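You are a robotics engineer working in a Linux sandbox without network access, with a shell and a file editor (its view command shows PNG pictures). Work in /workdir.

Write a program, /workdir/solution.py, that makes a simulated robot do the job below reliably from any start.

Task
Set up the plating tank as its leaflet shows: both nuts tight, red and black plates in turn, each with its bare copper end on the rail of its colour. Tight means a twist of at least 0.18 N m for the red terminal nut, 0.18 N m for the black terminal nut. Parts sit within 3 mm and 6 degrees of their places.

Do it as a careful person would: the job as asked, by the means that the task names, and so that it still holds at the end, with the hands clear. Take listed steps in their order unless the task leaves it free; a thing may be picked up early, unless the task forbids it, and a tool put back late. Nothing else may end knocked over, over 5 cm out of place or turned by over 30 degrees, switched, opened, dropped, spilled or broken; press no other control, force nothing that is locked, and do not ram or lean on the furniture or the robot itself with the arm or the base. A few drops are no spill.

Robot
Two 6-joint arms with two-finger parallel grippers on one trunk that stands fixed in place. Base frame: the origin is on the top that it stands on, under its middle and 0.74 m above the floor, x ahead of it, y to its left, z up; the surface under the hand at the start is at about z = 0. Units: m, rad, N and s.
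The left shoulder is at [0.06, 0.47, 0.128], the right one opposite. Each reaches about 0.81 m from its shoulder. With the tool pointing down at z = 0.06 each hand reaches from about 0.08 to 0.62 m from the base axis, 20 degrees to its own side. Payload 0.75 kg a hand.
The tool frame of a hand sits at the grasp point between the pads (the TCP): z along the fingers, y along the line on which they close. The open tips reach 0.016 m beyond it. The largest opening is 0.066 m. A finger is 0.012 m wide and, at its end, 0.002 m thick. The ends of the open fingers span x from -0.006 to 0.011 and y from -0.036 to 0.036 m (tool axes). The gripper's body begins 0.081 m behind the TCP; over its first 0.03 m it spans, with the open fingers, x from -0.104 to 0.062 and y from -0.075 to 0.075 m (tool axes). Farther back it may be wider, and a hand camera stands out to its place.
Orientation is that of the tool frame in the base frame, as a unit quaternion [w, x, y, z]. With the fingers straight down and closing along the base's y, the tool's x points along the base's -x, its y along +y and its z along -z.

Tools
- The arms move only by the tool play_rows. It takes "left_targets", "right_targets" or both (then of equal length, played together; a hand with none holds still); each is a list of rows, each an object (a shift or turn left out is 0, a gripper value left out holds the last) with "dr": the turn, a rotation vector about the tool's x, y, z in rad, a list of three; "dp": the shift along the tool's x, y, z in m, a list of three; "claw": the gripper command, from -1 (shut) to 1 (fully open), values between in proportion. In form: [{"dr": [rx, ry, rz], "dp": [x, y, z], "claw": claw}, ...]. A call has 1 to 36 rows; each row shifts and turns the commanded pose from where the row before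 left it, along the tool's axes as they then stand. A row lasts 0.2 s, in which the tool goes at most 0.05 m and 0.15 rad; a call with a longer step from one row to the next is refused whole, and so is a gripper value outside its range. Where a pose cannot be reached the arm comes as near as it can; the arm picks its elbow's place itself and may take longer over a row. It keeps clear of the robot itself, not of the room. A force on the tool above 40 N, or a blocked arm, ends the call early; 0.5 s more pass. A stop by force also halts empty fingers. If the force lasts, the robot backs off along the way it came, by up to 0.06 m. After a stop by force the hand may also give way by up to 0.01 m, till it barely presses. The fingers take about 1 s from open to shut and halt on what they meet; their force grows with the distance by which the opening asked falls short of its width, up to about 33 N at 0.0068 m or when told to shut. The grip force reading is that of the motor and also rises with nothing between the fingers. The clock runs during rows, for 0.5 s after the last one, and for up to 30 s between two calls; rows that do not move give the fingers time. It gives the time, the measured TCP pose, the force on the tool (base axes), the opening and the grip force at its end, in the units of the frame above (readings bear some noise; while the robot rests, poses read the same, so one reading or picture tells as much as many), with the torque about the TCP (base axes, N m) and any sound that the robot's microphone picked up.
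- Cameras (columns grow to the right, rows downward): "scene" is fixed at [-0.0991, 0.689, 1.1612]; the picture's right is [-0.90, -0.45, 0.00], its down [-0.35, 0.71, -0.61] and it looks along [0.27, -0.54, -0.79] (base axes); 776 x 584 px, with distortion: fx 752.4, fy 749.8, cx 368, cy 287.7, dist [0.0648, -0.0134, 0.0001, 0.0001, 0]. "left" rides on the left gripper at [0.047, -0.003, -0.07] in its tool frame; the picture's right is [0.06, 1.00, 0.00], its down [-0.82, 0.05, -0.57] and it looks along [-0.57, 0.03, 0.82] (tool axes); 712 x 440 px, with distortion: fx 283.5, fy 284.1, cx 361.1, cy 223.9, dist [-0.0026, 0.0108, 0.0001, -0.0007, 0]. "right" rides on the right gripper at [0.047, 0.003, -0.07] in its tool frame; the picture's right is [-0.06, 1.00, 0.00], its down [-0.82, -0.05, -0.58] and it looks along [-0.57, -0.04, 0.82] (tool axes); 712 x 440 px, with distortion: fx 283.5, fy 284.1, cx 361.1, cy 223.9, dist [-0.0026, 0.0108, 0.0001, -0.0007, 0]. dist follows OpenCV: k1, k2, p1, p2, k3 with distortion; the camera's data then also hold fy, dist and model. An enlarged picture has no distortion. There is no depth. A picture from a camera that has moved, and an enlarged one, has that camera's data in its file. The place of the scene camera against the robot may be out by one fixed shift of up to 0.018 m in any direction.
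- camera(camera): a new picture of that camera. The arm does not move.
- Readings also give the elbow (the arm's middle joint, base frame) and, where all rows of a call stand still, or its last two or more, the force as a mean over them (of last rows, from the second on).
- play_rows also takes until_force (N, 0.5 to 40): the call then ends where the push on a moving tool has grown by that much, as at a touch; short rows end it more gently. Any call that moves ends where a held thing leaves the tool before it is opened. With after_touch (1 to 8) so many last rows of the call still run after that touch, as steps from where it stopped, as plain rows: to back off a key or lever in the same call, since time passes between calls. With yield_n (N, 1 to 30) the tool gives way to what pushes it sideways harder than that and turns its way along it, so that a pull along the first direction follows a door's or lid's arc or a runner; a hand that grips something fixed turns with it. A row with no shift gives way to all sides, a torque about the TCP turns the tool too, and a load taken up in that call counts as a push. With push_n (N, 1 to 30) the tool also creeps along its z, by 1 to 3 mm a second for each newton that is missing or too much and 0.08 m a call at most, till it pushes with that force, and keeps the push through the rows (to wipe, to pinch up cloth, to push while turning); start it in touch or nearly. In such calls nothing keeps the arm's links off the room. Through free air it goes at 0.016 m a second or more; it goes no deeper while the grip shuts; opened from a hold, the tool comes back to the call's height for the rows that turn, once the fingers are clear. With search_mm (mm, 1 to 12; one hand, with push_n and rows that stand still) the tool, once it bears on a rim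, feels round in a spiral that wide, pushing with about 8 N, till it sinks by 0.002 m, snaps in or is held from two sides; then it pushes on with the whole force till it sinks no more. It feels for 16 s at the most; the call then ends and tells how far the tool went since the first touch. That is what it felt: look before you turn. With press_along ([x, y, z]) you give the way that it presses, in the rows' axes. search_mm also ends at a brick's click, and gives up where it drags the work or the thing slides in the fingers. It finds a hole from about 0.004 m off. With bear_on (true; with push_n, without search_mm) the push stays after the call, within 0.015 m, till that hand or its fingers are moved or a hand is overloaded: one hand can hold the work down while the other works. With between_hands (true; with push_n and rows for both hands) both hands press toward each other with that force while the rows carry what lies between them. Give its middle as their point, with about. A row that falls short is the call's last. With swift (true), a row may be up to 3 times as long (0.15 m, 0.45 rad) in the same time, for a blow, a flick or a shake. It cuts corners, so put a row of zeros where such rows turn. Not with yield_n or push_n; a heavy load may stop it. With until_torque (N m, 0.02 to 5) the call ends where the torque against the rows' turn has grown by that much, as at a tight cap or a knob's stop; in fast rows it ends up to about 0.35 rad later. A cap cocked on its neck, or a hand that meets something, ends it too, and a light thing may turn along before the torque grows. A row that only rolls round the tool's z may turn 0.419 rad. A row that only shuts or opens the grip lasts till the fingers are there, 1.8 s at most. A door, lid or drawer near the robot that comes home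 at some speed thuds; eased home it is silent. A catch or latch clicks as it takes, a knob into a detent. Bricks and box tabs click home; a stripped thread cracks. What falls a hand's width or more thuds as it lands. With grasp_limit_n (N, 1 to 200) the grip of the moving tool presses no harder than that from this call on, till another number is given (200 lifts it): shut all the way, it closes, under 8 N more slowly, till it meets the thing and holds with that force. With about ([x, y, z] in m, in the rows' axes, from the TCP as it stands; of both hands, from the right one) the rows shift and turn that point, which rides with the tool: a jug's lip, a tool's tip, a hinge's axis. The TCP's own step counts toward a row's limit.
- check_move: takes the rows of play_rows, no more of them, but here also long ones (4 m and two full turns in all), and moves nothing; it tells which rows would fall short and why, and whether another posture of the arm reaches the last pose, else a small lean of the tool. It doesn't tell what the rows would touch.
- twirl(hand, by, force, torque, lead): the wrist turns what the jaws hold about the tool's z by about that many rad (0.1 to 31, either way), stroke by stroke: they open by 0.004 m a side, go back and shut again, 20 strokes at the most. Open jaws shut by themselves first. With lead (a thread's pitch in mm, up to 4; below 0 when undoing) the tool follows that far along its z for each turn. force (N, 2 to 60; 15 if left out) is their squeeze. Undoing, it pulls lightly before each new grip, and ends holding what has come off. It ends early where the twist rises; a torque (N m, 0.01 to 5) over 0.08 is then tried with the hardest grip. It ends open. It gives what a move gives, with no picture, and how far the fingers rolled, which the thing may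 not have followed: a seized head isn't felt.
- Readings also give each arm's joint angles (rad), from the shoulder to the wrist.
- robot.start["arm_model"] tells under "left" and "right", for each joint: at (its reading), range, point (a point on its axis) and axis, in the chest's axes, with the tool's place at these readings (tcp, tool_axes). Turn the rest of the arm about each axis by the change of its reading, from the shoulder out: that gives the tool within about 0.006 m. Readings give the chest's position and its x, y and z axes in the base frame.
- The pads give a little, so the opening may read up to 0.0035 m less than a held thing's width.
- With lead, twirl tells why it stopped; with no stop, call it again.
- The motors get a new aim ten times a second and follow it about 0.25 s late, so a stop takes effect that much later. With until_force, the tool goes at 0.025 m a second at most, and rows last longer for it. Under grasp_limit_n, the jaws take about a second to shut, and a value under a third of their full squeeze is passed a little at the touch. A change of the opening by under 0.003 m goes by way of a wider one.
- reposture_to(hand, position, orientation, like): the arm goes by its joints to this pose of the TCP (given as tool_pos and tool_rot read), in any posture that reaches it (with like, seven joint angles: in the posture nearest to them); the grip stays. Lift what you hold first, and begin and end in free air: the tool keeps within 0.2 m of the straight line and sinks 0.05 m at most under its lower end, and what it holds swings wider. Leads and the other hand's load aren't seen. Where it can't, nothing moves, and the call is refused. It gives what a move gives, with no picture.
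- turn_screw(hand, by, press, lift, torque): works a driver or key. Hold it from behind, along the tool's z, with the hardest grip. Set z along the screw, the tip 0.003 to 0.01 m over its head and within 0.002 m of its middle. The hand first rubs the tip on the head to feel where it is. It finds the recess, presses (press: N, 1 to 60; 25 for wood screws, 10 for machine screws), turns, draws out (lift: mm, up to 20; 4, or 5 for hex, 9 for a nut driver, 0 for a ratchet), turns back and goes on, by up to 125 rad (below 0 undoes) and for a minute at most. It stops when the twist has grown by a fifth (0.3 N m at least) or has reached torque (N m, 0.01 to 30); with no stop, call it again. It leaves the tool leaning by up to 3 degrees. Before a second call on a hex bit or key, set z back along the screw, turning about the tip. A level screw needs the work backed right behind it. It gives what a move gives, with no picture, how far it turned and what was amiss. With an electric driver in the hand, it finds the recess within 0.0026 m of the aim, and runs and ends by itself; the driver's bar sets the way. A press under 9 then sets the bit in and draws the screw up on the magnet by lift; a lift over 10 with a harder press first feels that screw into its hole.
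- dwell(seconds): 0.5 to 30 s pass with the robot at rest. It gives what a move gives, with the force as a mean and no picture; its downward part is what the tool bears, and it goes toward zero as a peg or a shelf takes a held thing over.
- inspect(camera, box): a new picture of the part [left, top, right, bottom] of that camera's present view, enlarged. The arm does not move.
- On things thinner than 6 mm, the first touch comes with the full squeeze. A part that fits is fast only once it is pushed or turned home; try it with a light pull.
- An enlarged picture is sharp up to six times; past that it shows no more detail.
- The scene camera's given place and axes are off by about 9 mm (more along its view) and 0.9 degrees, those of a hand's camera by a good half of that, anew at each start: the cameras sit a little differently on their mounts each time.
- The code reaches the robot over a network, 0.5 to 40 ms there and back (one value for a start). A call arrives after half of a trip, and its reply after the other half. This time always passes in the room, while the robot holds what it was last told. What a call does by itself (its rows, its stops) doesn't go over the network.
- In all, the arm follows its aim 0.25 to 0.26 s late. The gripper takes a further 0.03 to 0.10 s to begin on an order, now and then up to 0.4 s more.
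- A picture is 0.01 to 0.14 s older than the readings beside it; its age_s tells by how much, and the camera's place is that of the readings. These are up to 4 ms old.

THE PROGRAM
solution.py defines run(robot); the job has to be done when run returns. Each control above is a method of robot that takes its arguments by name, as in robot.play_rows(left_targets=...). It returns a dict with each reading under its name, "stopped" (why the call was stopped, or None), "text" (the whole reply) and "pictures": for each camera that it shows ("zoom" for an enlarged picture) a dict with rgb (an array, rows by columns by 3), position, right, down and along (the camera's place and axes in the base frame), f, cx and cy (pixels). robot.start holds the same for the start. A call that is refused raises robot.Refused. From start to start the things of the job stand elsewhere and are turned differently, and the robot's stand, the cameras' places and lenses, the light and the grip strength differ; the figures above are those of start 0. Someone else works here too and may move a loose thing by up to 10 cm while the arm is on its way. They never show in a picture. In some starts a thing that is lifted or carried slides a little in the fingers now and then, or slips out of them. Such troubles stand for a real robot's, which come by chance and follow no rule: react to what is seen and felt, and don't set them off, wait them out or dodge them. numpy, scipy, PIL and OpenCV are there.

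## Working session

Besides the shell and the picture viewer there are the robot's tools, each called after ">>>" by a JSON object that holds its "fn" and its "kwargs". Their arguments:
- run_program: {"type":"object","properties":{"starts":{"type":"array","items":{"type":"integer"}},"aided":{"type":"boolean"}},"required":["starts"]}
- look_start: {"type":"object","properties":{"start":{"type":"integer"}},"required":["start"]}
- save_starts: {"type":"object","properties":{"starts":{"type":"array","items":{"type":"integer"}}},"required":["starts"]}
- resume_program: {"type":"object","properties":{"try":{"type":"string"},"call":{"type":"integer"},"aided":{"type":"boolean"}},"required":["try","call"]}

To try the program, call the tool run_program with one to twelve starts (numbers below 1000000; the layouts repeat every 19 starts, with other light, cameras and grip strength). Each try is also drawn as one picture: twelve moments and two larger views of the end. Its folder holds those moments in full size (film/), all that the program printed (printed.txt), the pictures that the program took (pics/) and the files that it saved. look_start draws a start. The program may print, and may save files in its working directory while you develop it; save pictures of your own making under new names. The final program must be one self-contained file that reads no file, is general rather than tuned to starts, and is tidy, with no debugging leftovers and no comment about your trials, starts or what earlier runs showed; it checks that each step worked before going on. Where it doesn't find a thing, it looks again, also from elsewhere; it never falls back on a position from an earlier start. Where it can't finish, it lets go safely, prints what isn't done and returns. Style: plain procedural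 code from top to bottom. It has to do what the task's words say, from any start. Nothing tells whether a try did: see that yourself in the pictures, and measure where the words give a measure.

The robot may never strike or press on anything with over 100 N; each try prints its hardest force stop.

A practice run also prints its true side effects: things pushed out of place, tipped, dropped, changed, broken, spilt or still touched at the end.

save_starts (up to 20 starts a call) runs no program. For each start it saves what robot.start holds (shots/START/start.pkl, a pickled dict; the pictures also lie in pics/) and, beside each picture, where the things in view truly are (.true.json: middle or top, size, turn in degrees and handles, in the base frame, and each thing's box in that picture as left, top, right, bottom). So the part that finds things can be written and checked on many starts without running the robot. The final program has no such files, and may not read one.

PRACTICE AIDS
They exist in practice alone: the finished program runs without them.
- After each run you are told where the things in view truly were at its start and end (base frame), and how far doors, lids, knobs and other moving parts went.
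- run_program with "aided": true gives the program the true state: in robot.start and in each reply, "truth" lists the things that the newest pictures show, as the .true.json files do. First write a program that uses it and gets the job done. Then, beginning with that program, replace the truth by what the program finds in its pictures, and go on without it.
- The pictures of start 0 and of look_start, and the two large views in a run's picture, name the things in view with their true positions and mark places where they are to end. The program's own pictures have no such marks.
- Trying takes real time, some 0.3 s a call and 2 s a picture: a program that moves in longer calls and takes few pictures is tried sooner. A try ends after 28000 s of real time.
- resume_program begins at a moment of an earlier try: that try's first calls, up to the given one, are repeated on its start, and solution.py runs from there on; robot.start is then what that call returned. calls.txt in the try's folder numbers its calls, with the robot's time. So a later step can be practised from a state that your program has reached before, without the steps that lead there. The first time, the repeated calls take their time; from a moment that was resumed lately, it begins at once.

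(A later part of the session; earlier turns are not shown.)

```bash
cd /workdir && cat src/j_plan.py src/k_steps.py
```

```text
# ---------------------------------------------------------------- planning

def by_trunk(arm, tool):
    """How near the trunk's axis the arm passes on its way from the shoulder to the wrist."""
    start, way = arm.shoulder[:2], (tool[:3, 3] - HAND * tool[:3, 2] - arm.shoulder)[:2]
    return norm(start + way * np.clip(-(start @ way) / (way @ way), 0, 1))


def strain(arm, tool, height):
    """The cost of a tool pose, and of the same a height over it, for an arm's reach and for its camera's view."""
    low = joints(arm, tool, 0.08) if tool[2, 2] < -0.5 and abs(tool[2, 1]) < 0.25 else None
    high = None if low is None or by_trunk(arm, tool) < 0.115 else joints(arm, raised(tool, height), 0.08)
    if high is None or min(low[2], high[2]) < 0.5:
        return np.inf
    stretch, gaze = max(0.85 - min(low[2], high[2]), 0, low[2] - 2.1), max(0.55 + (tool @ arm.eye)[2, 2], 0)
    return (stretch / 0.3) ** 2 + (gaze / 0.2) ** 2 + 20 * tool[2, 1] ** 2


def crowding(tool, opening, points):
    """The cost of how near the hand comes to the table and to these points."""
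    solids = hand_solids(opening)
    room = gaps(solids, tool, points) / MM
    height = np.array([(solid.corners @ tool[2, :3]).min() + tool[2, 3] for solid in solids]) / MM
    tips = min(room[[0, 2]].min(), 12 if height[[0, 2]].min() > -3 else -3)
    others = np.delete(np.minimum(room, height - 6), [0, 2]).min() - 3
    return sum((max(12 - gap, 0) / 6) ** 2 + 8 * max(1.5 - gap, 0) for gap in (tips, others))


def around(points, there):
    return points[norm(points - there[:3, 3], axis=1) < 0.35]


def holds(thing, there, height, grasps):
    """The cheapest first: (cost, arm, grasp) for having a thing in hand at a pose and up to a height over it."""
    points, found = around(obstacles(thing), there), {}
    for arm in world.arms:
        for index, grasp in enumerate(grasps):
            tool = there @ grasp.tool
            cost = grasp.cost + strain(arm, tool, height) + thing.failures * world.random.random()
            key = arm.name, grasp.lean if thing.round else index
            limit = found[key][0] if key in found else 50 + 15 * thing.failures
            if cost < limit:
                cost += crowding(tool, grasp.opening, points)
            if cost < limit:
                found[key] = cost, arm, grasp
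    return sorted(found.values(), key=lambda hold: hold[0])


def best_move(thing, choices, goal, height, points, limit, slacks=((0, 0),)):
    """Of these holds, the cheapest with which the arm also has the thing at the goal; None if there is none.

    The slacks, each (degrees, mm), say how far tipped and how far over the goal the thing may be let go.
    """
    points, best = around(points, goal), None
    for cost, arm, grasp in choices:
        for tilt, drop in slacks:
            tipped = pose(grasp.pinch) @ twist([0, 0, drop * MM, *grasp.tool[:3, 1] * tilt * DEG]) @ pose(-grasp.pinch)
            for turn in thing.turns:
                total, tool = cost + abs(tilt) / 8 + drop / 3, goal @ turn @ tipped @ grasp.tool
                if total < limit:
                    total += strain(arm, tool, height - drop * MM)
                if total < limit:
                    total += crowding(tool, grasp.opening, points)
                if total < limit:
                    limit, best = total, Record(cost=total, arm=arm, grasp=grasp, turn=turn @ tipped, drop=drop * MM, spot=None)
    return best


def choices_for(thing, there, height, final):
    """The holds on a thing at a pose, by default where it is; if final, only those fit for its last move."""
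    grasps = [grasp for grasp in thing.grasps if grasp.final or not final]
    if there is None and thing.hand:
        choices = [(0, thing.hand, thing.hand.grasp)] if thing.hand.grasp.final or not final else []
    else:
        choices = holds(thing, world_pose(thing) if there is None else there, height, grasps)
    if final and thing.kind == 'nut':
        strokes = [min(len(longest_stroke(thing, arm, grasp, h)) for h in (0, -THREAD)) for cost, arm, grasp in choices]
        choices = [(cost + 100 / stroke - 1, *hold) for (cost, *hold), stroke in zip(choices, strokes) if stroke > 10]
    return sorted(choices, key=lambda hold: hold[0])


def direct_move(thing, choices, place, limit=80):
    slacks = [(0, drop) for drop in ((0, 8, 16, 24) if thing.kind == 'probe' else (0,))]
    return best_move(thing, choices, world.tank.pose @ place, thing.entry + 12 * MM, obstacles(thing), limit, slacks)


def room_on_table(points):
    """For each cell of the table: how far it is from these points and from all that is not bare."""
    bare = world.bare.copy()
    taken = np.rint((points[points[:, 2] < CRUISE] - CELLS[0, 0])[:, :2] / CELL).astype(int)
    bare[tuple(np.clip(taken, 0, np.array(bare.shape) - 1).T)] = False
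    return cv2.distanceTransform(np.pad(bare[1:-1, 1:-1], 1).astype('u1'), cv2.DIST_L2, 3) * CELL


def free_spots(thing, rest, points):
    """Poses in a rest on the bare table, or in the rack's empty slots, each with the room around it."""
    if thing.kind == 'plate':
        return [(1, slot @ pose(rotation=rot_z(yaw))) for slot in world.slots for yaw in (0, np.pi)
                if all(norm(world_pose(other)[:3, 3] - slot[:3, 3]) > 0.015 for other in known_things())]
    room, edges = room_on_table(points), thing.shape.points @ rest.rotation.T
    footprint = np.unique((edges * [1, 1, 0] / CELL / 2).round(), axis=0) * CELL * 2
    middles, spots = CELLS[::3, ::3][room[::3, ::3] > 0] - UP * edges[:, 2].min(), []
    for yaw in np.arange(0, 360, 15 if len(rest.yaws) > 1 else 360) * DEG:
        cells = np.rint((middles[:, None] + footprint @ rot_z(yaw).T - CELLS[0, 0])[..., :2] / CELL).astype(int)
        cells = np.clip(cells, 0, np.array(room.shape) - 1)
        least = room[cells[..., 0], cells[..., 1]].min(1)
        spots += [(gap, pose(middle, rot_z(yaw) @ rest.rotation)) for gap, middle in zip(least, middles) if gap > 12 * MM]
    return spots


def relay_move(thing, rest, first, last, limit):
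    """The cheapest move with one of the first holds to a spot where one of the last can take the thing anew; or None."""
    points, ranked, best = obstacles(thing), [], None
    arms = [[arm for arm in world.arms if any(hold[1] is arm for hold in choices)] for choices in (first, last)]
    for gap, spot in free_spots(thing, rest, points):
        middle = apply(spot, thing.grasps[0].pinch)[:2]
        far = sum((max(min(norm(middle - arm.shoulder[:2]) for arm in able) - 0.47, 0) / 0.04) ** 2 for able in arms)
        cost = (max(0.03 - gap, 0) / 0.01) ** 2 + (max(0.18 - norm(middle), 0) / 0.04) ** 2
        ranked.append((far + cost + 4 * world.random.random(), cost, spot))
    slacks = [(tilt, 0) for tilt in ((0, -16, 16) if thing.kind == 'nut' and rest is thing.rests[0] else (0,))]
    for rank, cost, spot in sorted(ranked, key=lambda entry: entry[0])[:100]:
        move = best_move(thing, first, spot, thing.lift, points, limit - cost - last[0][0] - 1, slacks)
        onward = move and best_move(thing, last, spot, thing.lift, points, limit - cost - move.cost - 1)
        if onward:
            best, limit = move, move.cost + onward.cost + cost
            best.cost, best.spot, best.onward = limit, spot, onward
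    return best


def plan(thing):
    """The next move of a thing: to its place or, where no arm and grasp serve both ends, to a spot on the way."""
    limit = 80 + 20 * thing.failures
    move = direct_move(thing, choices_for(thing, None, thing.lift, final=True), thing.place, limit)
    if move is None or move.cost > 12:
        first = choices_for(thing, None, thing.lift, final=False)
        last = choices_for(thing, world.tank.pose @ thing.place, thing.entry + 12 * MM, final=True)
        if first and last and thing.kind != 'probe':
            move = relay_move(thing, thing.rests[0], first, last, move.cost - 6 if move else limit) or move
        wedged = thing.kind == 'nut' and tilt_of(world_pose(thing)) > 30 * DEG and (move is None or thing.origin is None)
        if first and last and wedged:
            righting = sorted(((grasp.cost + 8, arm, grasp) for arm in world.arms for grasp in thing.grasps
                               if abs(grasp.lean) <= 48 and grasp.lean % 8 == 0 and grasp.yaw == 0), key=lambda hold: hold[0])
            for rest in thing.rests[1:3]:
                move = relay_move(thing, rest, first, righting, move.cost - 6 if move else limit) or move
    if move is None:
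        raise Trouble(f'no arm can bring the {thing.name} to its place')
    return move


def share_places(plates):
    """Gives like plates their places so that as many as possible are within the reach of one arm."""
    places = [plate.place for plate in plates]
    costs = np.full((len(plates), len(plates)), 100.0)
    for row, plate in enumerate(plates):
        choices = [] if plate.pose is None else holds(plate, world_pose(plate), plate.lift, plate.grasps)
        for col, place in enumerate(places):
            move = direct_move(plate, choices, place)
            costs[row, col] = move.cost if move else 100
    for row, col in zip(*linear_sum_assignment(costs ** 2)):
        plates[row].place = places[col]


# ---------------------------------------------------------------- picking and putting

def pinch_frame(grasp):
    return pose(grasp.pinch, grasp.tool[:3, :3])


def play_in_pads(thing, grasp, shift_mm, turn_deg, squared=0.1):
    """The covariance of a held thing that may slide and swivel between the pads, and hardly move across them."""
    frame, spin = adjoint(pinch_frame(grasp)), 1 if thing.kind == 'sparger' else squared
    return frame @ spread(shift_mm * np.array([1, squared, 1]), turn_deg * np.array([squared, 1, spin])) @ frame.T


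def take_hold(thing, arm, grasp):
    """Notes a thing as held: the pads have centred and squared it."""
    meant = inv(grasp.tool) @ pinch_frame(grasp)
    off = between(meant, inv(tool_pose(arm)) @ thing.pose @ pinch_frame(grasp)) * [1, 0, 1, 0, 1, thing.kind == 'sparger']
    set_pose(thing, meant @ twist(off) @ inv(pinch_frame(grasp)), play_in_pads(thing, grasp, 1.5, 2, 0.3), hand=arm)
    arm.held, arm.grasp = thing, grasp


def better(fit, best):
    """Whether a fit under a looser prior is so much better that the thing must have moved."""
    if best.surprise > 16:
        return merit(fit) > 0.9 * merit(best)
    return merit(fit) > 1.2 * merit(best) and fit.support > 1.1 * best.support and fit.quality > best.quality + 0.08


def sight(view, thing, doubts, least_quality):
    """Updates a thing from a picture, with the least of these added doubts that lets it fit well.

    Just where it is expected, a smaller share of its outline is proof enough. False if it should show and does not.
    """
    covariance, best = world.covariance, None
    for level, doubt in enumerate(doubts):
        world.covariance = covariance.copy()
        loosen(thing, doubt)
        fit = measure(view, thing, tries=3 * level)
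        DEBUG("sight", thing.name, level, fit.quality, fit.seen, fit.support, fit.surprise, (getattr(fit, 'delta', np.zeros(6))*1000).round(1), (np.sqrt(np.diag(fit.covariance))*1000).round())
        if best is None or (better(fit, best) and fit.quality > least_quality):
            best, loosened = fit, world.covariance
        if (best.quality > (0.65 if thing is world.tank else 0.8) and best.surprise < 16) or fit.shown < thing.least_seen / 3:
            break
    found = (best.quality > 0.7 * least_quality and best.seen > thing.least_seen / 3 and merit(best) > 0
             and not misled(view, thing, best))
    world.covariance = loosened if found else covariance
    if found:
        absorb(best, best.jacobian, best.covariance)
    return found or best.shown < thing.least_seen * (1 if thing is world.tank else 0.5)


def sight_still(view, thing, touched=False):
    """Updates a thing that should be lying still; it is lost if the picture does not show it near its place."""
    doubts, turning = [], {'nut': 4, 'tank': 0.5}.get(thing.kind, 1)
    for shift, turn, tipping in ((0.2, 0.15, 0.02), (2, 1, 0.25), (5, 3, 0.25)):
        scale = np.array([1, 1, 1 if touched else tipping])
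        doubts.append(upright_doubt(thing.pose, shift * scale, turn * turning * scale[[2, 2, 0]]))
    if not sight(view, thing, doubts, 0.45):
        thing.pose = None
        raise Trouble(f'the {thing.name} is not where it was')


def note_lost(arm):
    arm.held.pose = arm.held.hand = None
    arm.held = None


def sight_held(view, arm):
    """Updates the held thing, which may have slid in the fingers or out of them."""
    thing, grasp = arm.held, arm.grasp
    if arm.opening < 2 * MM:
        note_lost(arm)
        raise Trouble(f'the {thing.name} has slipped out of the fingers')
    doubts = [play_in_pads(thing, grasp, *doubt) for doubt in ((0.4, 0.6, 0.2), (2, 4, 0.4), (5, 12, 0.3))]
    if not sight(view, thing, doubts, 0.45):
        raise Trouble(f'the {thing.name} does not show in the fingers as it should')
    slid = between(pinch_frame(grasp), grasp.tool @ thing.pose @ pinch_frame(grasp))
    DEBUG('slid', slid * 1000)
    if norm(slid[:3]) > 5 * MM or norm(slid[3:5]) > 8 * DEG:
        arm.grasp = changed(grasp, tool=inv(thing.pose), final=grasp.final and thing.kind != 'nut')
        raise Trouble(f'the {thing.name} has slid in the fingers')


def over_top(thing, there, tool):
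    """How far over a tool pose the fingertips are clear of a thing's top."""
    return apply(there, thing.shape.corners)[:, 2].max() - apply(tool, box(-0.006, 0.011, 0, 0, 0.016, 0.016))[:, 2].min() + 0.005


def pinch(thing, arm, grasp):
    """Brings the open fingers round a thing, looking at it on the way down, and shuts them on it."""
    grip(arm, grasp.opening)
    tool = world_pose(thing) @ grasp.tool
    clear = over_top(thing, world_pose(thing), tool)
    travel(arm, column(arm, tool, max(headroom(arm, tool), clear + 0.06))[-1])
    sight_still(take_view(arm), thing)
    for height in (clear + 0.03, clear):
        descend(arm, world_pose(thing) @ grasp.tool, height, 1.5 * MM)
        sight_still(take_view(arm), thing)
    settle(arm, raised(world_pose(thing) @ grasp.tool, clear), 1 * MM)
    if lower(arm, world_pose(thing) @ grasp.tool, clear) > 3 * MM:
        raise Trouble(f'the fingers were held up over the {thing.name}')
    shut(thing, arm, grasp)


def shut(thing, arm, grasp):
    grip(arm, 0)
    DEBUG('gripped', thing.name, arm.opening * 1000, grasp.width * 1000, between(world_pose(thing) @ grasp.tool, tool_pose(arm)) * 1000, DEV.last[arm.name + '_finger_force'])
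    if not -3.5 * MM < arm.opening - grasp.width < 1.5 * MM:
        raise Trouble(f'the fingers did not close on the {thing.name}')


def pick(thing, arm, grasp):
    pinch(thing, arm, grasp)
    thing.pose = thing.origin = world_pose(thing)
    thing.arrived = thing.seated
    if thing.kind == 'plate' and thing.origin[2, 3] < RIM - 5 * MM and tilt_of(thing.origin) < 10 * DEG:
        world.slots.append(thing.origin)
    take_hold(thing, arm, grasp)
    rise(arm, thing.lift)
    rise(arm, headroom(arm, tool_pose(arm)))
    sight_held(take_view(arm), arm)


def target_of(thing, move):
    return (world.tank.pose @ thing.place if move.spot is None else move.spot) @ move.turn


def tool_for(thing, move):
    return pose(move.nudge) @ target_of(thing, move) @ inv(thing.pose)


def check_aim(thing, move):
    """Looks at the held thing and at what it is to go into."""
    view = take_view(move.arm)
    sight_held(view, move.arm)
    if move.spot is None:
        sight_still(view, world.tank)


def line_up(thing, move, height):
    """Brings the held thing to a height over its target, till a picture shows it in line."""
    for attempt in range(4):
        descend(move.arm, tool_for(thing, move), height, 0.6 * MM)
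        check_aim(thing, move)
        DEBUG('line_up', thing.name, height * 1000, astray(move.arm, raised(tool_for(thing, move), height)) * 1000)
        if astray(move.arm, raised(tool_for(thing, move), height)) < 0.9 * MM:
            return


def bring(thing, move, carry):
    """Carries the held thing to its target and lowers it till it stands; tells how far over the target that is."""
    arm = move.arm
    entry = thing.entry - move.drop if move.spot is None or thing.kind in STANDS else 4 * MM
    if carry:
        tool, thing.arrived = tool_for(thing, move), move.spot is None
        travel(arm, column(arm, tool, max(headroom(arm, tool), entry + 0.04))[-1])
        check_aim(thing, move)
        if headroom(arm, tool) > entry + 0.06 or thing.kind == 'nut':
            descend(arm, tool_for(thing, move), entry + 0.025, 2 * MM)
            check_aim(thing, move)
    height = entry + 6 * MM
    line_up(thing, move, height)
    if thing.pause and entry > thing.pause:
        left = lower(arm, raised(tool_for(thing, move), thing.pause), height - thing.pause)
        if left > 3 * MM:
            return left + thing.pause
        height = thing.pause
        line_up(thing, move, height)
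    past = 8 * MM if move.spot is not None else 0 if move.drop else thing.past
    return lower(arm, raised(tool_for(thing, move), -past), height + past) - past


def put(thing, move):
    """Lowers the held thing into its target; where it jams, it is lifted and tried again a little to one side."""
    exact, jams = move.spot is None and thing.kind in ('sparger', 'nut'), 0
    for attempt in range(5):
        move.nudge = rot_z(2.2 * jams) @ [1.2 * MM * (jams > 1), 0, 0]
        left = bring(thing, move, carry=attempt == 0)
        aside = norm((world_pose(thing) - pose(move.nudge) @ target_of(thing, move))[:2, 3])
        DEBUG('left', thing.name, left * 1000, between(target_of(thing, move), world_pose(thing)) * 1000)
        if left > (2.5 + 0.4 * attempt if exact else 5) * MM:
            jams += 1
        elif not exact or aside < (1.3 + 0.25 * attempt) * MM:
            return
        rise(move.arm, max(thing.entry + 12 * MM - left, 8 * MM))
    raise Trouble(f'the {thing.name} does not go in')


def note_put(thing, move):
    """Notes the held thing as standing where it has been put, and sunk to its seat."""
    there, move.arm.held = inv(world.tank.pose) @ world_pose(thing), None
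    if move.spot is None:
        set_pose(thing, raised(there, (thing.place - there)[2, 3]), spread(1, 1.5), seated=True)
    else:
        set_pose(thing, move.spot @ move.turn if thing.kind != 'nut' else move.spot, spread(3, 4))


def let_go(thing, arm, grasp):
    """Opens the fingers, takes them up and looks at where the thing has come to rest."""
    grip(arm, grasp.opening)
    rise(arm, max(over_top(thing, world_pose(thing), tool_pose(arm)), 0) + 0.03)
    view = take_view(arm)
    rise(arm, headroom(arm, tool_pose(arm)))
    if thing.seated:
        sight_still(view, world.tank)
    sight_still(view, thing, touched=True)
```

```bash
cd /workdir && cat src/l_nuts.py src/m_job.py
```

```text
# ---------------------------------------------------------------- tightening

THREAD = 6 * MM
PITCH = 1 * MM
NOTCH = 4 * DEG
TIGHT = 0.18


def nut_height(nut):
    """How far a nut on its stud is over the start of the thread."""
    return np.clip((inv(world.tank.pose @ nut.place) @ world_pose(nut))[2, 3], -THREAD, 0)


def on_stud(thing):
    if thing.kind != 'nut' or thing.hand:
        return False
    off = inv(world.tank.pose @ thing.place) @ world_pose(thing)
    return norm(off[:2, 3]) < 7 * MM and abs(off[2, 3]) < 12 * MM and tilt_of(off) < 20 * DEG


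def centre_on_stud(nut, height, turn=np.eye(4)):
    set_pose(nut, raised(nut.place, height) @ turn, spread([0.3, 0.3, 0.7], 0.5), seated=True)


def longest_stroke(nut, arm, grasp, height):
    """The longest clockwise stroke that there is room for, at a height over the nut's place: its turns and joints."""
    there = raised(world.tank.pose @ nut.place, height)
    points, body, strokes = around(obstacles(nut), there), hand_solids(grasp.opening)[4:], [[]]
    for angle in np.arange(0, -4 * np.pi, -NOTCH):
        turn = pose(rotation=rot_z(angle))
        tool = there @ turn @ grasp.tool
        q = joints(arm, tool, 0.15)
        free = q is not None and q[2] > (0.75 if grasp.lean else 0.5) and gaps(body, tool, points).min() > 12 * MM
        if not free or (strokes[-1] and abs(q - strokes[-1][-1][1]).max() > 0.3):
            strokes.append([])
        if free:
            strokes[-1].append((turn, q))
    return max(strokes, key=len)


def sweep(nut, arm, grasp, height):
    """The first turn and the joints of the next stroke."""
    stroke = longest_stroke(nut, arm, grasp, height)
    if len(stroke) < 8:
        raise Trouble(f'there is no room to turn the {nut.name}')
    return stroke[0][0], np.array([q for turn, q in stroke])


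def roll(arm, path):
    """Follows a stroke; one that only rolls the hand needs no steps between its ends."""
    follow(arm, path[1:] if np.ptp(path[:, 4]) > 0.01 else [np.r_[path[0, :5], path[-1, 5]]], 0, path[0])


def turn_nut(nut, arm, grasp, path, careful):
    """One stroke with the gripped nut, in short steps once it resists; tells the steps made and the twists felt."""
    path, at, twists = path + arm.q - path[0], 0, []
    while at < len(path) - 1 and len(twists) < 7 and max(twists, default=0) < TIGHT + 0.12:
        if not twists:
            anchor = tool_pose(arm) @ inv(grasp.tool)
        part = path[at:at + (2 if careful else 11)]
        roll(arm, part)
        at += len(part) - 1
        felt = arm.twist - np.median(nut.idle or [arm.twist])
        drift = norm((tool_pose(arm) @ inv(grasp.tool) - anchor)[:2, 3])
        careful = careful or felt > 0.08 or drift > 5 * MM
        (twists if careful else nut.idle).append(felt if careful else arm.twist)
        DEBUG('turn', at, arm.twist * 1000, felt * 1000, drift * 1000, arm.opening * 1000, (inv(world.tank.pose) @ tool_pose(arm))[:3, 3] * 1000)
        if careful and (drift > 1.8 * MM or twists[-1] < max(twists) - 0.1):
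            break
    return at, twists


def tighten(nut, arm, grasp):
    """Turns a nut, gripped on its stud, down stroke by stroke till the wrist feels it tight."""
    limit, peaks, careful = nut.turned + 70, [], bool(nut.idle)
    turn, path = sweep(nut, arm, grasp, 0)
    while nut.turned < limit and len(peaks) < 8:
        at, twists = turn_nut(nut, arm, grasp, path, careful)
        nut.turned, careful = nut.turned + max(at * NOTCH, 0.5), max(twists, default=0) > 0.08
        if max(twists, default=0) > 0.125:
            peaks.append(np.mean(sorted(twists)[-2:]))
        grip(arm, grasp.opening)
        follow(arm, [path[at]])
        roll(arm, path[at::-1])
        centre_on_stud(nut, max(nut_height(nut) - at * NOTCH * PITCH / (2 * np.pi), -THREAD), turn)
        view = take_view(arm)
        sight_still(view, world.tank)
        if not sight(view, nut, [spread(0.2, 0.2)], 0.45):
            nut.pose = None
            raise Trouble(f'the {nut.name} is off its stud')
        height = nut_height(nut)
        DEBUG('stroke', nut.name, nut.turned, height * 1000, nut.pose[:3, 3] * 1000, np.array(peaks) * 1000)
        if sum(peak > TIGHT + 0.04 for peak in peaks) > 1 or (len(peaks) > 5 and max(peaks) > TIGHT + 0.01):
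            if max(-height, nut.turned * PITCH / (2 * np.pi)) < 0.7 * THREAD:
                raise Trouble(f'the {nut.name} binds before it is down')
            return
        turn, path = sweep(nut, arm, grasp, height)
        settle(arm, tool_pose(arm, path[0]))
        shut(nut, arm, grasp)
    raise Trouble(f'the {nut.name} does not come tight')


# ---------------------------------------------------------------- the job

# The leaflet's steps: the things whose names end so.
STEPS = ['sparger', 'rail', 'nut', 'red plate', 'black plate', 'heater', 'probe', 'thermometer']
# How far (mm) a part may be seen off its place; those that studs and holes locate can only be far off, or not at all.
ALLOWED = {'sparger': 2, 'plate': 2.6, 'rail': 3.5, 'probe': 3.5, 'nut': 4}


def check_place(thing):
    """Notes a thing as set up if it is seen at its place."""
    places = [raised(thing.place, -THREAD * (thing.kind == 'nut')) @ turn for turn in thing.turns]
    place = min(places, key=lambda place: norm(between(place, thing.pose)[3:]))
    off = between(place, thing.pose)
    shift = norm(off[:3] + np.cross(off[3:], thing.shape.corners.mean(0))) / MM
    turn = norm(off[3:5] if thing.round else off[4:] if thing.kind == 'rail' else off[3:]) / DEG
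    DEBUG('placed', thing.name, shift, turn, between(thing.place, thing.pose) * 1000)
    if shift > min(ALLOWED[thing.kind] + 0.4 * thing.failures, max(ALLOWED[thing.kind], 3)) or turn > 5:
        raise Trouble(f'the {thing.name} is {shift:.1f} mm and {turn:.0f} degrees off its place')
    thing.done, thing.pose = True, thing.pose if thing.kind in ('sparger', 'plate') else place
    world.tank.model = tank_shape([part for part in world.things if part.done])


def advance(thing):
    """Takes a thing one move nearer to its place."""
    CHECKPOINT(thing.name)
    move = plan(thing)
    DEBUG('plan', thing.name, move.arm.name, move.grasp.lean, move.grasp.yaw, move.cost, 'direct' if move.spot is None else move.spot[:3, 3] * 1000)
    screwing = thing.kind == 'nut' and move.spot is None
    if screwing:
        move.turn = sweep(thing, move.arm, move.grasp, 0)[0]
    if on_stud(thing):
        centre_on_stud(thing, nut_height(thing), move.turn)
        pinch(thing, move.arm, move.grasp)
    else:
        if not thing.hand:
            pick(thing, move.arm, move.grasp)
        put(thing, move)
        note_put(thing, move)
        thing.idle, thing.turned = [], 0
    if screwing:
        CHECKPOINT(thing.name + ' on stud')
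        tighten(thing, move.arm, move.grasp)
    let_go(thing, move.arm, move.grasp)
    if move.spot is None:
        check_place(thing)


def back_off():
    """Takes both hands up out of the work; fingers that grip something standing open a little first."""
    for arm in world.arms:
        if arm.held and arm.opening < 2 * MM:
            note_lost(arm)
        if headroom(arm, tool_pose(arm)) > 0.01:
            if not arm.held and arm.opening > 2 * MM:
                grip(arm, arm.opening + 6 * MM)
            rise(arm, headroom(arm, tool_pose(arm)))


def attempt(action, *arguments):
    """Does something; after a trouble it says so and backs off. Tells whether all went well."""
    for count, step in enumerate([lambda: action(*arguments)] + [back_off] * 3):
        try:
            step()
            return count == 0
        except Trouble as trouble:
            print(f'Trouble: {trouble}.')
            DEBUG('TROUBLE', str(trouble))
    return False


def next_of(things):
    """Of a step's things, the one in hand, or else the easiest to take."""
    def hardness(thing):
        choices = holds(thing, world_pose(thing), thing.lift, thing.grasps)
        return min(choices[0][0] if choices else 99, 99) // 4 + thing.failures - 20 * apply(world_pose(thing), (0, 0, 0))[2]

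    return next((thing for thing in things if thing.hand), None) or min(things, key=hardness)


def do_step(things):
    """Sets up the things of one step, with a look round whenever one is missing; tells whether that worked."""
    doubtful = False
    for _ in range(8 + 2 * len(things)):
        waiting = [thing for thing in things if not thing.done]
        if not waiting or sum(thing.failures for thing in waiting) > 6:
            break
        if doubtful or any(thing.pose is None for thing in waiting + [world.tank]):
            attempt(survey)
        found = [thing for thing in waiting if thing.pose is not None and world.tank.pose is not None]
        if not found:
            print(f'The {"tank" if world.tank.pose is None else waiting[0].name} is not to be seen.')
            waiting[0].failures += 2
            continue
        if found[0].kind == 'plate' and not any(thing.hand or thing.seated for thing in found):
            share_places(waiting)
        thing = next_of(found)
        failed = not attempt(advance, thing)
        thing.failures += failed
        if failed and thing.hand and thing.failures % 3 == 0:
            empty_hand(thing.hand)
        doubtful = failed and thing.failures > 1 and not thing.hand
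        if doubtful and not thing.seated:
            thing.pose = None
    return all(thing.done for thing in things)


def put_back(arm):
    """Returns what a hand holds to where it was picked up."""
    thing = arm.held
    move = Record(arm=arm, grasp=arm.grasp, turn=np.eye(4), drop=0, spot=thing.origin)
    put(thing, move)
    note_put(thing, move)
    let_go(thing, arm, move.grasp)


def set_down(arm):
    """Lowers what a hand holds by feel onto the roomiest spot of the table, and lets go of it."""
    room = room_on_table(obstacles())[::4, ::4].ravel()
    tools = [(pose(cell + UP * 0.015, pointing(yaw * DEG)), gap) for cell, gap in zip(CELLS[::4, ::4].reshape(-1, 3), room)
             for yaw in (0, 90, 180, 270) if gap > 0.02]
    tool = min(tools, key=lambda entry: strain(arm, entry[0], CRUISE) - entry[1] / 0.01)[0]
    travel(arm, column(arm, tool, CRUISE)[-1])
    lower(arm, tool, tool_pose(arm)[2, 3] - tool[2, 3])
    grip(arm, arm.opening + 15 * MM)
    note_lost(arm)
    rise(arm, headroom(arm, tool_pose(arm)))


def empty_hand(arm):
    for way in (put_back, set_down):
        if arm.held:
            attempt(way, arm)


def run(robot):
    set_up(robot)
    parts = [thing for thing in world.things if thing.grasps]
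    for step in STEPS:
        if not do_step([thing for thing in parts if thing.name.rstrip(' 1234').endswith(step)]):
            break
    for arm in world.arms:
        empty_hand(arm)
        attempt(park, arm)
    undone = [thing.name for thing in parts if not thing.done]
    print('Not done: ' + ', '.join(undone) + '.' if undone else 'The tank is set up.')
```

```bash
cd /workdir && grep -n -E "=====|TROUBLE|STOP|^plan|^left|^placed|^stroke|^found .*nut|gripped" runs/029_start173/debug.txt | cut -c1-200 | tail -90
```

```text
470:gripped red rail 14.0 13.6 [-0.7 -0.4  0.5  0.3 -3.6 -1.2] 33.0
516:left red rail -0.23 [-0.3  0.  -0.1 -0.4  3.6  0.4]
522:placed red rail 0.2 0.28 [   0.2   -0.    -0.    -7.2  -14.8 3139.7]
523:===== red nut call 183 t 311.1 cpu 43.69
524:plan red nut left -22 180 19.95 direct
545:gripped red nut 24.3 25.6 [-1.1  0.4  0.2 -4.1 -2.6 -1.8] 33.0
580:left red nut 0.42 [-0.5  0.4  0.6  1.1 -0.3  5.5]
581:===== red nut on stud call 213 t 358.9 cpu 48.64
593:stroke red nut 1.54 0.0 [104.   50.1  11.1] []
600:gripped red nut 24.2 25.6 [-0.1 -0.1 -1.   4.1 -0.5  1.2] 33.0
612:stroke red nut 3.14 0.0 [104.  50.  11.] []
616:gripped red nut 24.2 25.6 [ 0.6  0.2  0.4  1.3  0.4 -1.1] 33.1
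628:stroke red nut 4.75 -0.27 [103.9  50.   10.7] []
632:gripped red nut 24.5 25.6 [ 0.1 -0.   0.2 -0.4  3.5 -0.4] 32.9
644:stroke red nut 6.35 -0.48 [103.9  50.   10.5] []
647:gripped red nut 24.5 25.6 [ 0.2  0.2 -0.1  1.5  1.7  3. ] 33.3
659:stroke red nut 7.96 -0.79 [103.9  50.1  10.2] []
665:gripped red nut 24.3 25.6 [-0.2 -0.1  0.6 -4.5  3.3 -0.2] 32.8
677:stroke red nut 9.56 -0.88 [104.   50.   10.1] []
681:gripped red nut 24.2 25.6 [ 0.1  0.1 -0.1 -6.   8.8 -4.5] 33.3
693:stroke red nut 11.17 -1.11 [103.9  50.    9.9] []
697:gripped red nut 24.9 25.6 [  0.   -0.8   0.7 -31.5   0.  -65.4] 33.0
709:stroke red nut 12.85 -1.33 [104.   49.9   9.7] []
713:gripped red nut 25.0 25.6 [ 0.1  0.2  0.5 -1.3 -0.  -1. ] 33.3
725:stroke red nut 14.52 -1.64 [103.9  50.2   9.4] []
729:gripped red nut 24.6 25.6 [-0.3  0.1  0.3  0.1 -1.7  0.2] 32.7
741:stroke red nut 16.2 -2.0 [103.9  50.1   9. ] []
746:gripped red nut 24.1 25.6 [-1.2  0.1 -1.3 -2.2  0.1 -0.5] 33.2
758:stroke red nut 17.87 -2.26 [104.   50.    8.7] []
766:gripped red nut 24.4 25.6 [-0.4  0.3 -0.6 -1.4  0.5 -1.8] 33.4
778:stroke red nut 19.55 -2.44 [104.   50.    8.6] []
787:gripped red nut 24.8 25.6 [ 0.1  0.  -0.   5.  -2.7  2.7] 33.1
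799:stroke red nut 21.22 -2.79 [103.9  50.    8.2] []
803:gripped red nut 24.7 25.6 [ 0.1 -0.3  0.4 -0.3  2.6  2.5] 32.7
815:stroke red nut 22.9 -3.1 [103.9  50.1   7.9] []
824:gripped red nut 24.8 25.6 [-1.5  0.2  1.6  1.7 -0.4 -2.7] 33.4
836:stroke red nut 24.57 -3.39 [103.9  50.2   7.6] []
841:gripped red nut 24.3 25.6 [ 0.3  0.3  0.4 -0.   0.2  1.2] 32.6
853:stroke red nut 26.25 -3.8 [103.9  50.1   7.2] []
859:gripped red nut 24.3 25.6 [-1.  -0.   0.5 -1.6  0.2 -1.6] 32.7
871:TROUBLE the red nut is off its stud
950:===== red nut call 435 t 761.8 cpu 59.7
951:plan red nut left -22 180 20.04 direct
975:gripped red nut 24.9 25.6 [ 1.4  0.7  3.  -7.6  2.5 -7.7] 32.8
976:===== red nut on stud call 450 t 793.4 cpu 64.12
996:TROUBLE the red nut is off its stud
1069:===== red nut call 492 t 904.8 cpu 74.27
1070:plan red nut left -22 165 20.15 direct
1095:gripped red nut 24.8 25.6 [ 0.1  0.4  0.2 -1.2 -0.6  2.3] 32.9
1096:===== red nut on stud call 508 t 942.1 cpu 79.38
1116:stroke red nut 29.0 -3.18 [103.9  49.9   7.8] []
1122:gripped red nut 24.4 25.6 [-0.9  0.2  0.7  1.1  0.2  0.3] 32.8
1134:stroke red nut 30.74 -3.76 [103.9  49.9   7.2] []
1136:gripped red nut 24.8 25.6 [-0.3  0.2 -0.1  0.8  4.8  2.3] 33.0
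1148:TROUBLE the red nut is off its stud
1213:===== black nut call 570 t 1086.4 cpu 91.39
1214:plan black nut left 0 330 14.93 [150.  15.   0.]
1234:gripped black nut 24.7 25.6 [-0.3 -1.2 -1.   2.1  0.6 -3.1] 33.2
1266:left black nut -1.28 [ 0.3 -0.6 -0.9 -5.2 -1.9 -1.5]
1271:===== black nut call 607 t 1174.7 cpu 102.17
1272:plan black nut right -15 225 14.49 direct
1296:gripped black nut 24.4 25.6 [ 0.3  0.8  0.1 -2.   3.3  0.4] 32.9
1327:left black nut 6.52 [ -0.2   1.    6.6  -3.  -13.6   2.4]
1343:left black nut 5.37 [  0.9   1.6   6.    1.9 -15.7  -1. ]
1359:left black nut 4.4 [ -1.2  -1.2   4.7  -5.4 -10.5   4.1]
1389:left black nut 5.36 [  2.2  -0.6   7.4  -0.9 -15.3   8.3]
1415:left black nut 5.01 [  2.1   2.1   5.2   3.6 -14.1   1.7]
1417:TROUBLE the black nut does not go in
1419:===== black nut call 684 t 1272.4 cpu 114.62
1420:plan black nut right -15 225 1.79 direct
1441:TROUBLE the black nut has slid in the fingers
1443:===== black nut call 695 t 1282.3 cpu 115.29
1444:plan black nut right -15 225 14.85 [ 165. -120.    0.]
1471:left black nut 0.71 [-2.5 -0.9  0.7 -4.8 16.4 -2.4]
1476:===== red nut call 714 t 1316.8 cpu 118.85
1477:plan red nut left -22 150 20.59 direct
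1503:gripped red nut 24.0 25.6 [ 0.4  0.1 -1.4 -3.3  4.9 -3.5] 32.9
1504:===== red nut on stud call 731 t 1348.7 cpu 122.09
1524:stroke red nut 32.99 -3.73 [103.7  50.    7.3] []
1527:gripped red nut 24.4 25.6 [ -1.2  -0.5   0.6 -30.6   1.8 -62.2] 33.1
1539:TROUBLE the red nut is off its stud
1617:===== red nut call 782 t 1474.8 cpu 135.79
1618:plan red nut left -22 165 20.79 direct
1645:gripped red nut 25.0 25.6 [ 1.1  0.4 -0.8 -1.6  4.7  2.5] 32.8
1646:===== red nut on stud call 800 t 1517.5 cpu 141.76
1666:stroke red nut 35.3 -3.61 [103.8  50.    7.4] []
1670:gripped red nut 24.7 25.6 [-0.8 -0.1  0.3 -0.3  3.5 -1.4] 32.9
1683:stroke red nut 37.12 -4.5 [103.9  50.    6.5] []
1686:gripped red nut 24.4 25.6 [ -0.2  -0.   -0.2 -20.8   4.9 -67.6] 32.8
1696:TROUBLE the red nut is off its stud
```

View /workdir/runs/029_start189/film.png

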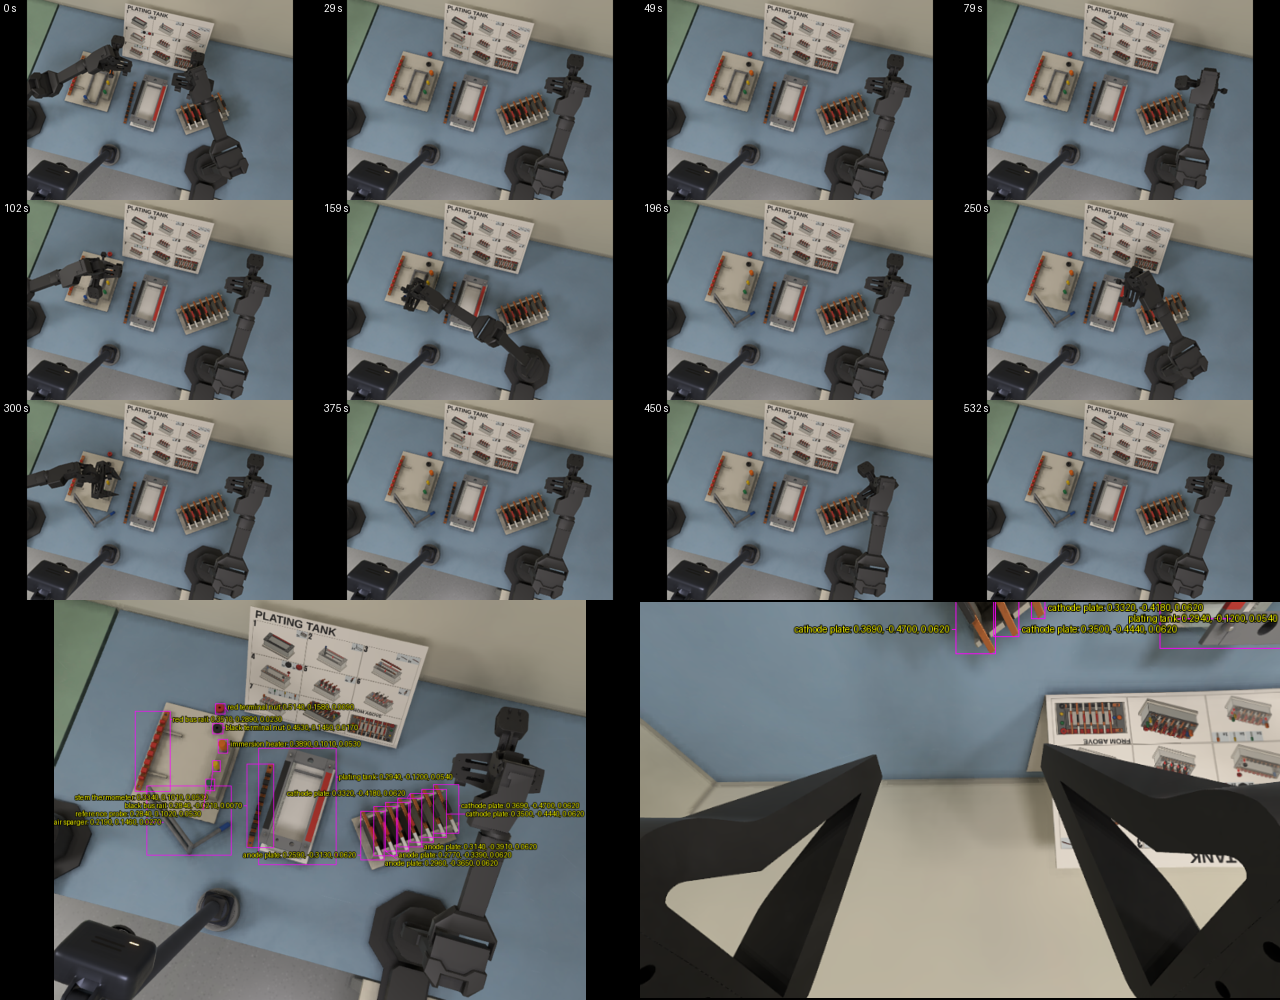

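```bash
cd /workdir && ls runs/029_start189 runs/029_start189/film runs/029_start189/st | head -120 | tr '\n' ' '; echo; grep -n -E "=====|TROUBLE|STOP|^plan|^left|^placed|^view|gripped|^slid" runs/029_start189/debug.txt | cut -c1-170 | head -50; cat sv.py t23.py lg.sh
```

```text
runs/029_start189: calls.txt debug.txt film film.png pics printed.txt solution.py st  runs/029_start189/film: 00_0s.png 01_29s.png 02_49s.png 03_79s.png 04_102s.png 05_159s.png 06_196s.png 07_250s.png 08_300s.png 09_375s.png 10_450s.png 11_532s.png  runs/029_start189/st: c36.pkl v1.pkl v10.pkl v11.pkl v12.pkl v13.pkl v14.pkl v15.pkl v16.pkl v17.pkl v18.pkl v19.pkl v2.pkl v20.pkl v21.pkl v22.pkl v23.pkl v24.pkl v25.pkl v26.pkl v27.pkl v28.pkl v29.pkl v3.pkl v30.pkl v31.pkl v32.pkl v33.pkl v34.pkl v35.pkl v36.pkl v37.pkl v38.pkl v39.pkl v4.pkl v40.pkl v41.pkl v42.pkl v43.pkl v44.pkl v45.pkl v46.pkl v47.pkl v5.pkl v6.pkl v7.pkl v8.pkl v9.pkl 
5:view 1 left call 8 [277.5  47.7 336.6]
7:view 2 left call 10 [286.5 226.2 349.3]
9:view 3 left call 12 [306.4 396.6 359. ]
11:view 4 left call 15 [333.6 502.  358.2]
13:view 5 left call 17 [222.6 187.8 324.1]
16:view 6 right call 22 [277.  -46.7 337.4]
18:view 7 right call 24 [ 285.4 -225.7  351. ]
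20:view 8 right call 26 [ 305.3 -394.   358.8]
22:view 9 right call 29 [ 334.1 -504.6  358.8]
32:view 10 right call 31 [ 284.7 -113.9  340.6]
36:view 11 left call 36 [221.  -59.9 313.7]
239:===== sparger call 36 t 105.0 cpu 26.86
240:plan sparger right 40 90 2.59 [  90. -240.    0.]
243:view 12 right call 42 [230.9 170.1 212.1]
248:view 13 right call 45 [233.2 168.3 182.5]
252:view 14 right call 47 [232.5 168.4 153.7]
271:gripped sparger 12.4 14.0 [-0.1  0.4  0.2 -1.3 -0.1 -0.8] 32.6
274:view 15 right call 60 [230.9 166.5 254.5]
276:slid [-0.3 -0.1  0.5 -1.  -2.7  0.4]
278:STOP play_rows 64 t: 187.1
279:left_tool_pos: [0.3483, 0.4725, 0.3755]
280:left_tool_rot: [0.143, -0.004, 0.99, 0.001]
281:left_wrist_force: [1.9, 1.0, 2.3]
282:left_torque: [0.01, 0.1, -0.09]
283:left_gripper_width: 0.0661
284:left_finger_force: 0.2
285:left_joint angles: [-0.009, -0.314, 0.0, 1.417, 0.0, 1.751, 0.0]
286:left_elbow: [0.025, 0.4726
287:TROUBLE the right arm was stopped (stopped in row 30 (right hand): the held thing left the tool; the commanded pose is now the measured one)
292:view 16 left call 73 [272.4  15.  326. ]
294:view 17 left call 75 [282.4 196.4 340.7]
296:view 18 left call 77 [302.  365.2 350. ]
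298:view 19 left call 80 [331.4 466.3 346.9]
301:view 20 right call 85 [272.2 -13.2 331.1]
303:view 21 right call 87 [ 279.5 -191.6  342.5]
305:view 22 right call 89 [ 301.3 -360.7  354.9]
307:view 23 right call 92 [ 331.4 -472.1  352.5]
312:view 24 right call 94 [ 246.6 -134.2  333.6]
316:view 25 left call 99 [270.8  10.7 289.4]
379:view 26 left call 102 [252.6  69.1 331.9]
381:view 27 left call 104 [261.1 246.6 344.4]
383:view 28 left call 106 [280.5 418.9 352.4]
385:view 29 left call 109 [322.  525.1 351.4]
388:view 30 right call 114 [265.6 -57.5 332.2]
390:view 31 right call 116 [ 259.6 -246.4  344.9]
392:view 32 right call 118 [ 280.2 -415.4  357.6]
394:view 33 right call 121 [ 322.5 -527.6  357.5]
399:view 34 right call 123 [ 287.2 -114.3  338.2]
403:view 35 left call 128 [278.5 -27.9 311.9]
469:view 36 left call 131 [283.   47.6 320.9]
# python sv.py run n1 n2 ... : overlays (green = estimate after this view, magenta = before)
from off import *
import off
_dbg=DEBUG; exec(open('/workdir/z_dev.py').read().split('_take_view=')[0],vars(off)); off.DEBUG=_dbg
from off import STATE,RESTORE
_start=None
def rundir(r): return r if '/' in r else sorted(glob.glob(f'/workdir/runs/*_start{r}'))[-1]
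def fresh():
    global _start
    _start=_start or pickle.load(open('/workdir/shots/0/start.pkl','rb')); set_up(Record(start=_start))
def loadv(r,n,after=False):
    d=rundir(r); D=pickle.load(open(f'{d}/st/v{n}.pkl','rb'))
    if not hasattr(world,'arms'): fresh()
    RESTORE(D['S']); arm=world.arms[D['arm']=='right']
    return mkview(arm,D['q'],D['opening'],cv2.imdecode(D['png'],1),D['f'],D['c'])
def loadc(r,n):
    if not hasattr(world,'arms'): fresh()
    RESTORE(pickle.load(open(f'{rundir(r)}/st/c{n}.pkl','rb')))
def named(n): return [t for t in world.things if t.name==n][0]
if __name__=='__main__':
    ims=[]; r=None; z=1; cols=2
    for a in sys.argv[1:]:
        if a.startswith('s'): r=a[1:]; continue
        if a.startswith('runs'): r=a; continue
        if a.startswith('z'): z=float(a[1:]); continue
        if a.startswith('c'): cols=int(a[1:]); continue
        v=loadv(r,int(a)); im=overlay(v,known_things(),z=z); cv2.putText(im,f'{r[-6:]}:{a}',(5,18),0,.6,(0,255,255),2); ims.append(im)
    h,w=max(i.shape[0] for i in ims),max(i.shape[1] for i in ims)
    sheet([cv2.copyMakeBorder(i,0,h-i.shape[0],0,w-i.shape[1],0) for i in ims],cols=min(cols,len(ims)))
# python t23.py run:n:name ... : fit at tight prior, show agreeing (green) and failing (red) points, zoomed on the thing
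from sv import *
ims=[]
for a in sys.argv[1:]:
    r,n,name=a.split(':'); v=loadv('runs/'+r,int(n)); t=named(name)
    loosen(t,spread(0.5,0.4)); f=measure(v,t,tries=2)
    lo=np.maximum(f.uv.min(0)-15,0).astype(int); hi=np.minimum(f.uv.max(0)+15,v.size).astype(int)
    z=min(700/(hi-lo)[0],460/(hi-lo)[1],5)
    im=cv2.resize(np.ascontiguousarray(v.image[lo[1]:hi[1],lo[0]:hi[0],::-1].astype('u1')),None,fx=z,fy=z,interpolation=cv2.INTER_CUBIC)
    for u,ok in zip((f.uv-lo+.5)*z,f.ok): cv2.circle(im,(int(u[0]*16-8),int(u[1]*16-8)),16,(0,255,0) if ok else (255,0,255),-1,cv2.LINE_AA,4)
    cv2.putText(im,f'{r[-6:]}:{n} q{f.quality:.2f}',(5,18),0,.6,(0,255,255),2); ims.append(cv2.copyMakeBorder(im,0,max(0,461-im.shape[0]),0,max(0,701-im.shape[1]),0)[:461,:701])
sheet(ims,cols=2)
#!/bin/bash
# lg.sh run pattern-from count [extra-tags]: log lines from the first match
[[ $1 == *_* ]] && f=/workdir/runs/$1/debug.txt || f=$(ls -d /workdir/runs/*_start$1 | tail -1)/debug.txt
n=$(grep -nE "$2" $f | sed -n "${5:-1}p" | cut -d: -f1)
tail -n +$n $f | grep -E "^(=====|plan|left|placed|TROUBLE|STOP|gripped|view|stroke|END${4:+|$4})" | head -${3:-30} | sed -E 's/ +/ /g; s/\[ /[/g' | cut -c1-${W:-140}
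```

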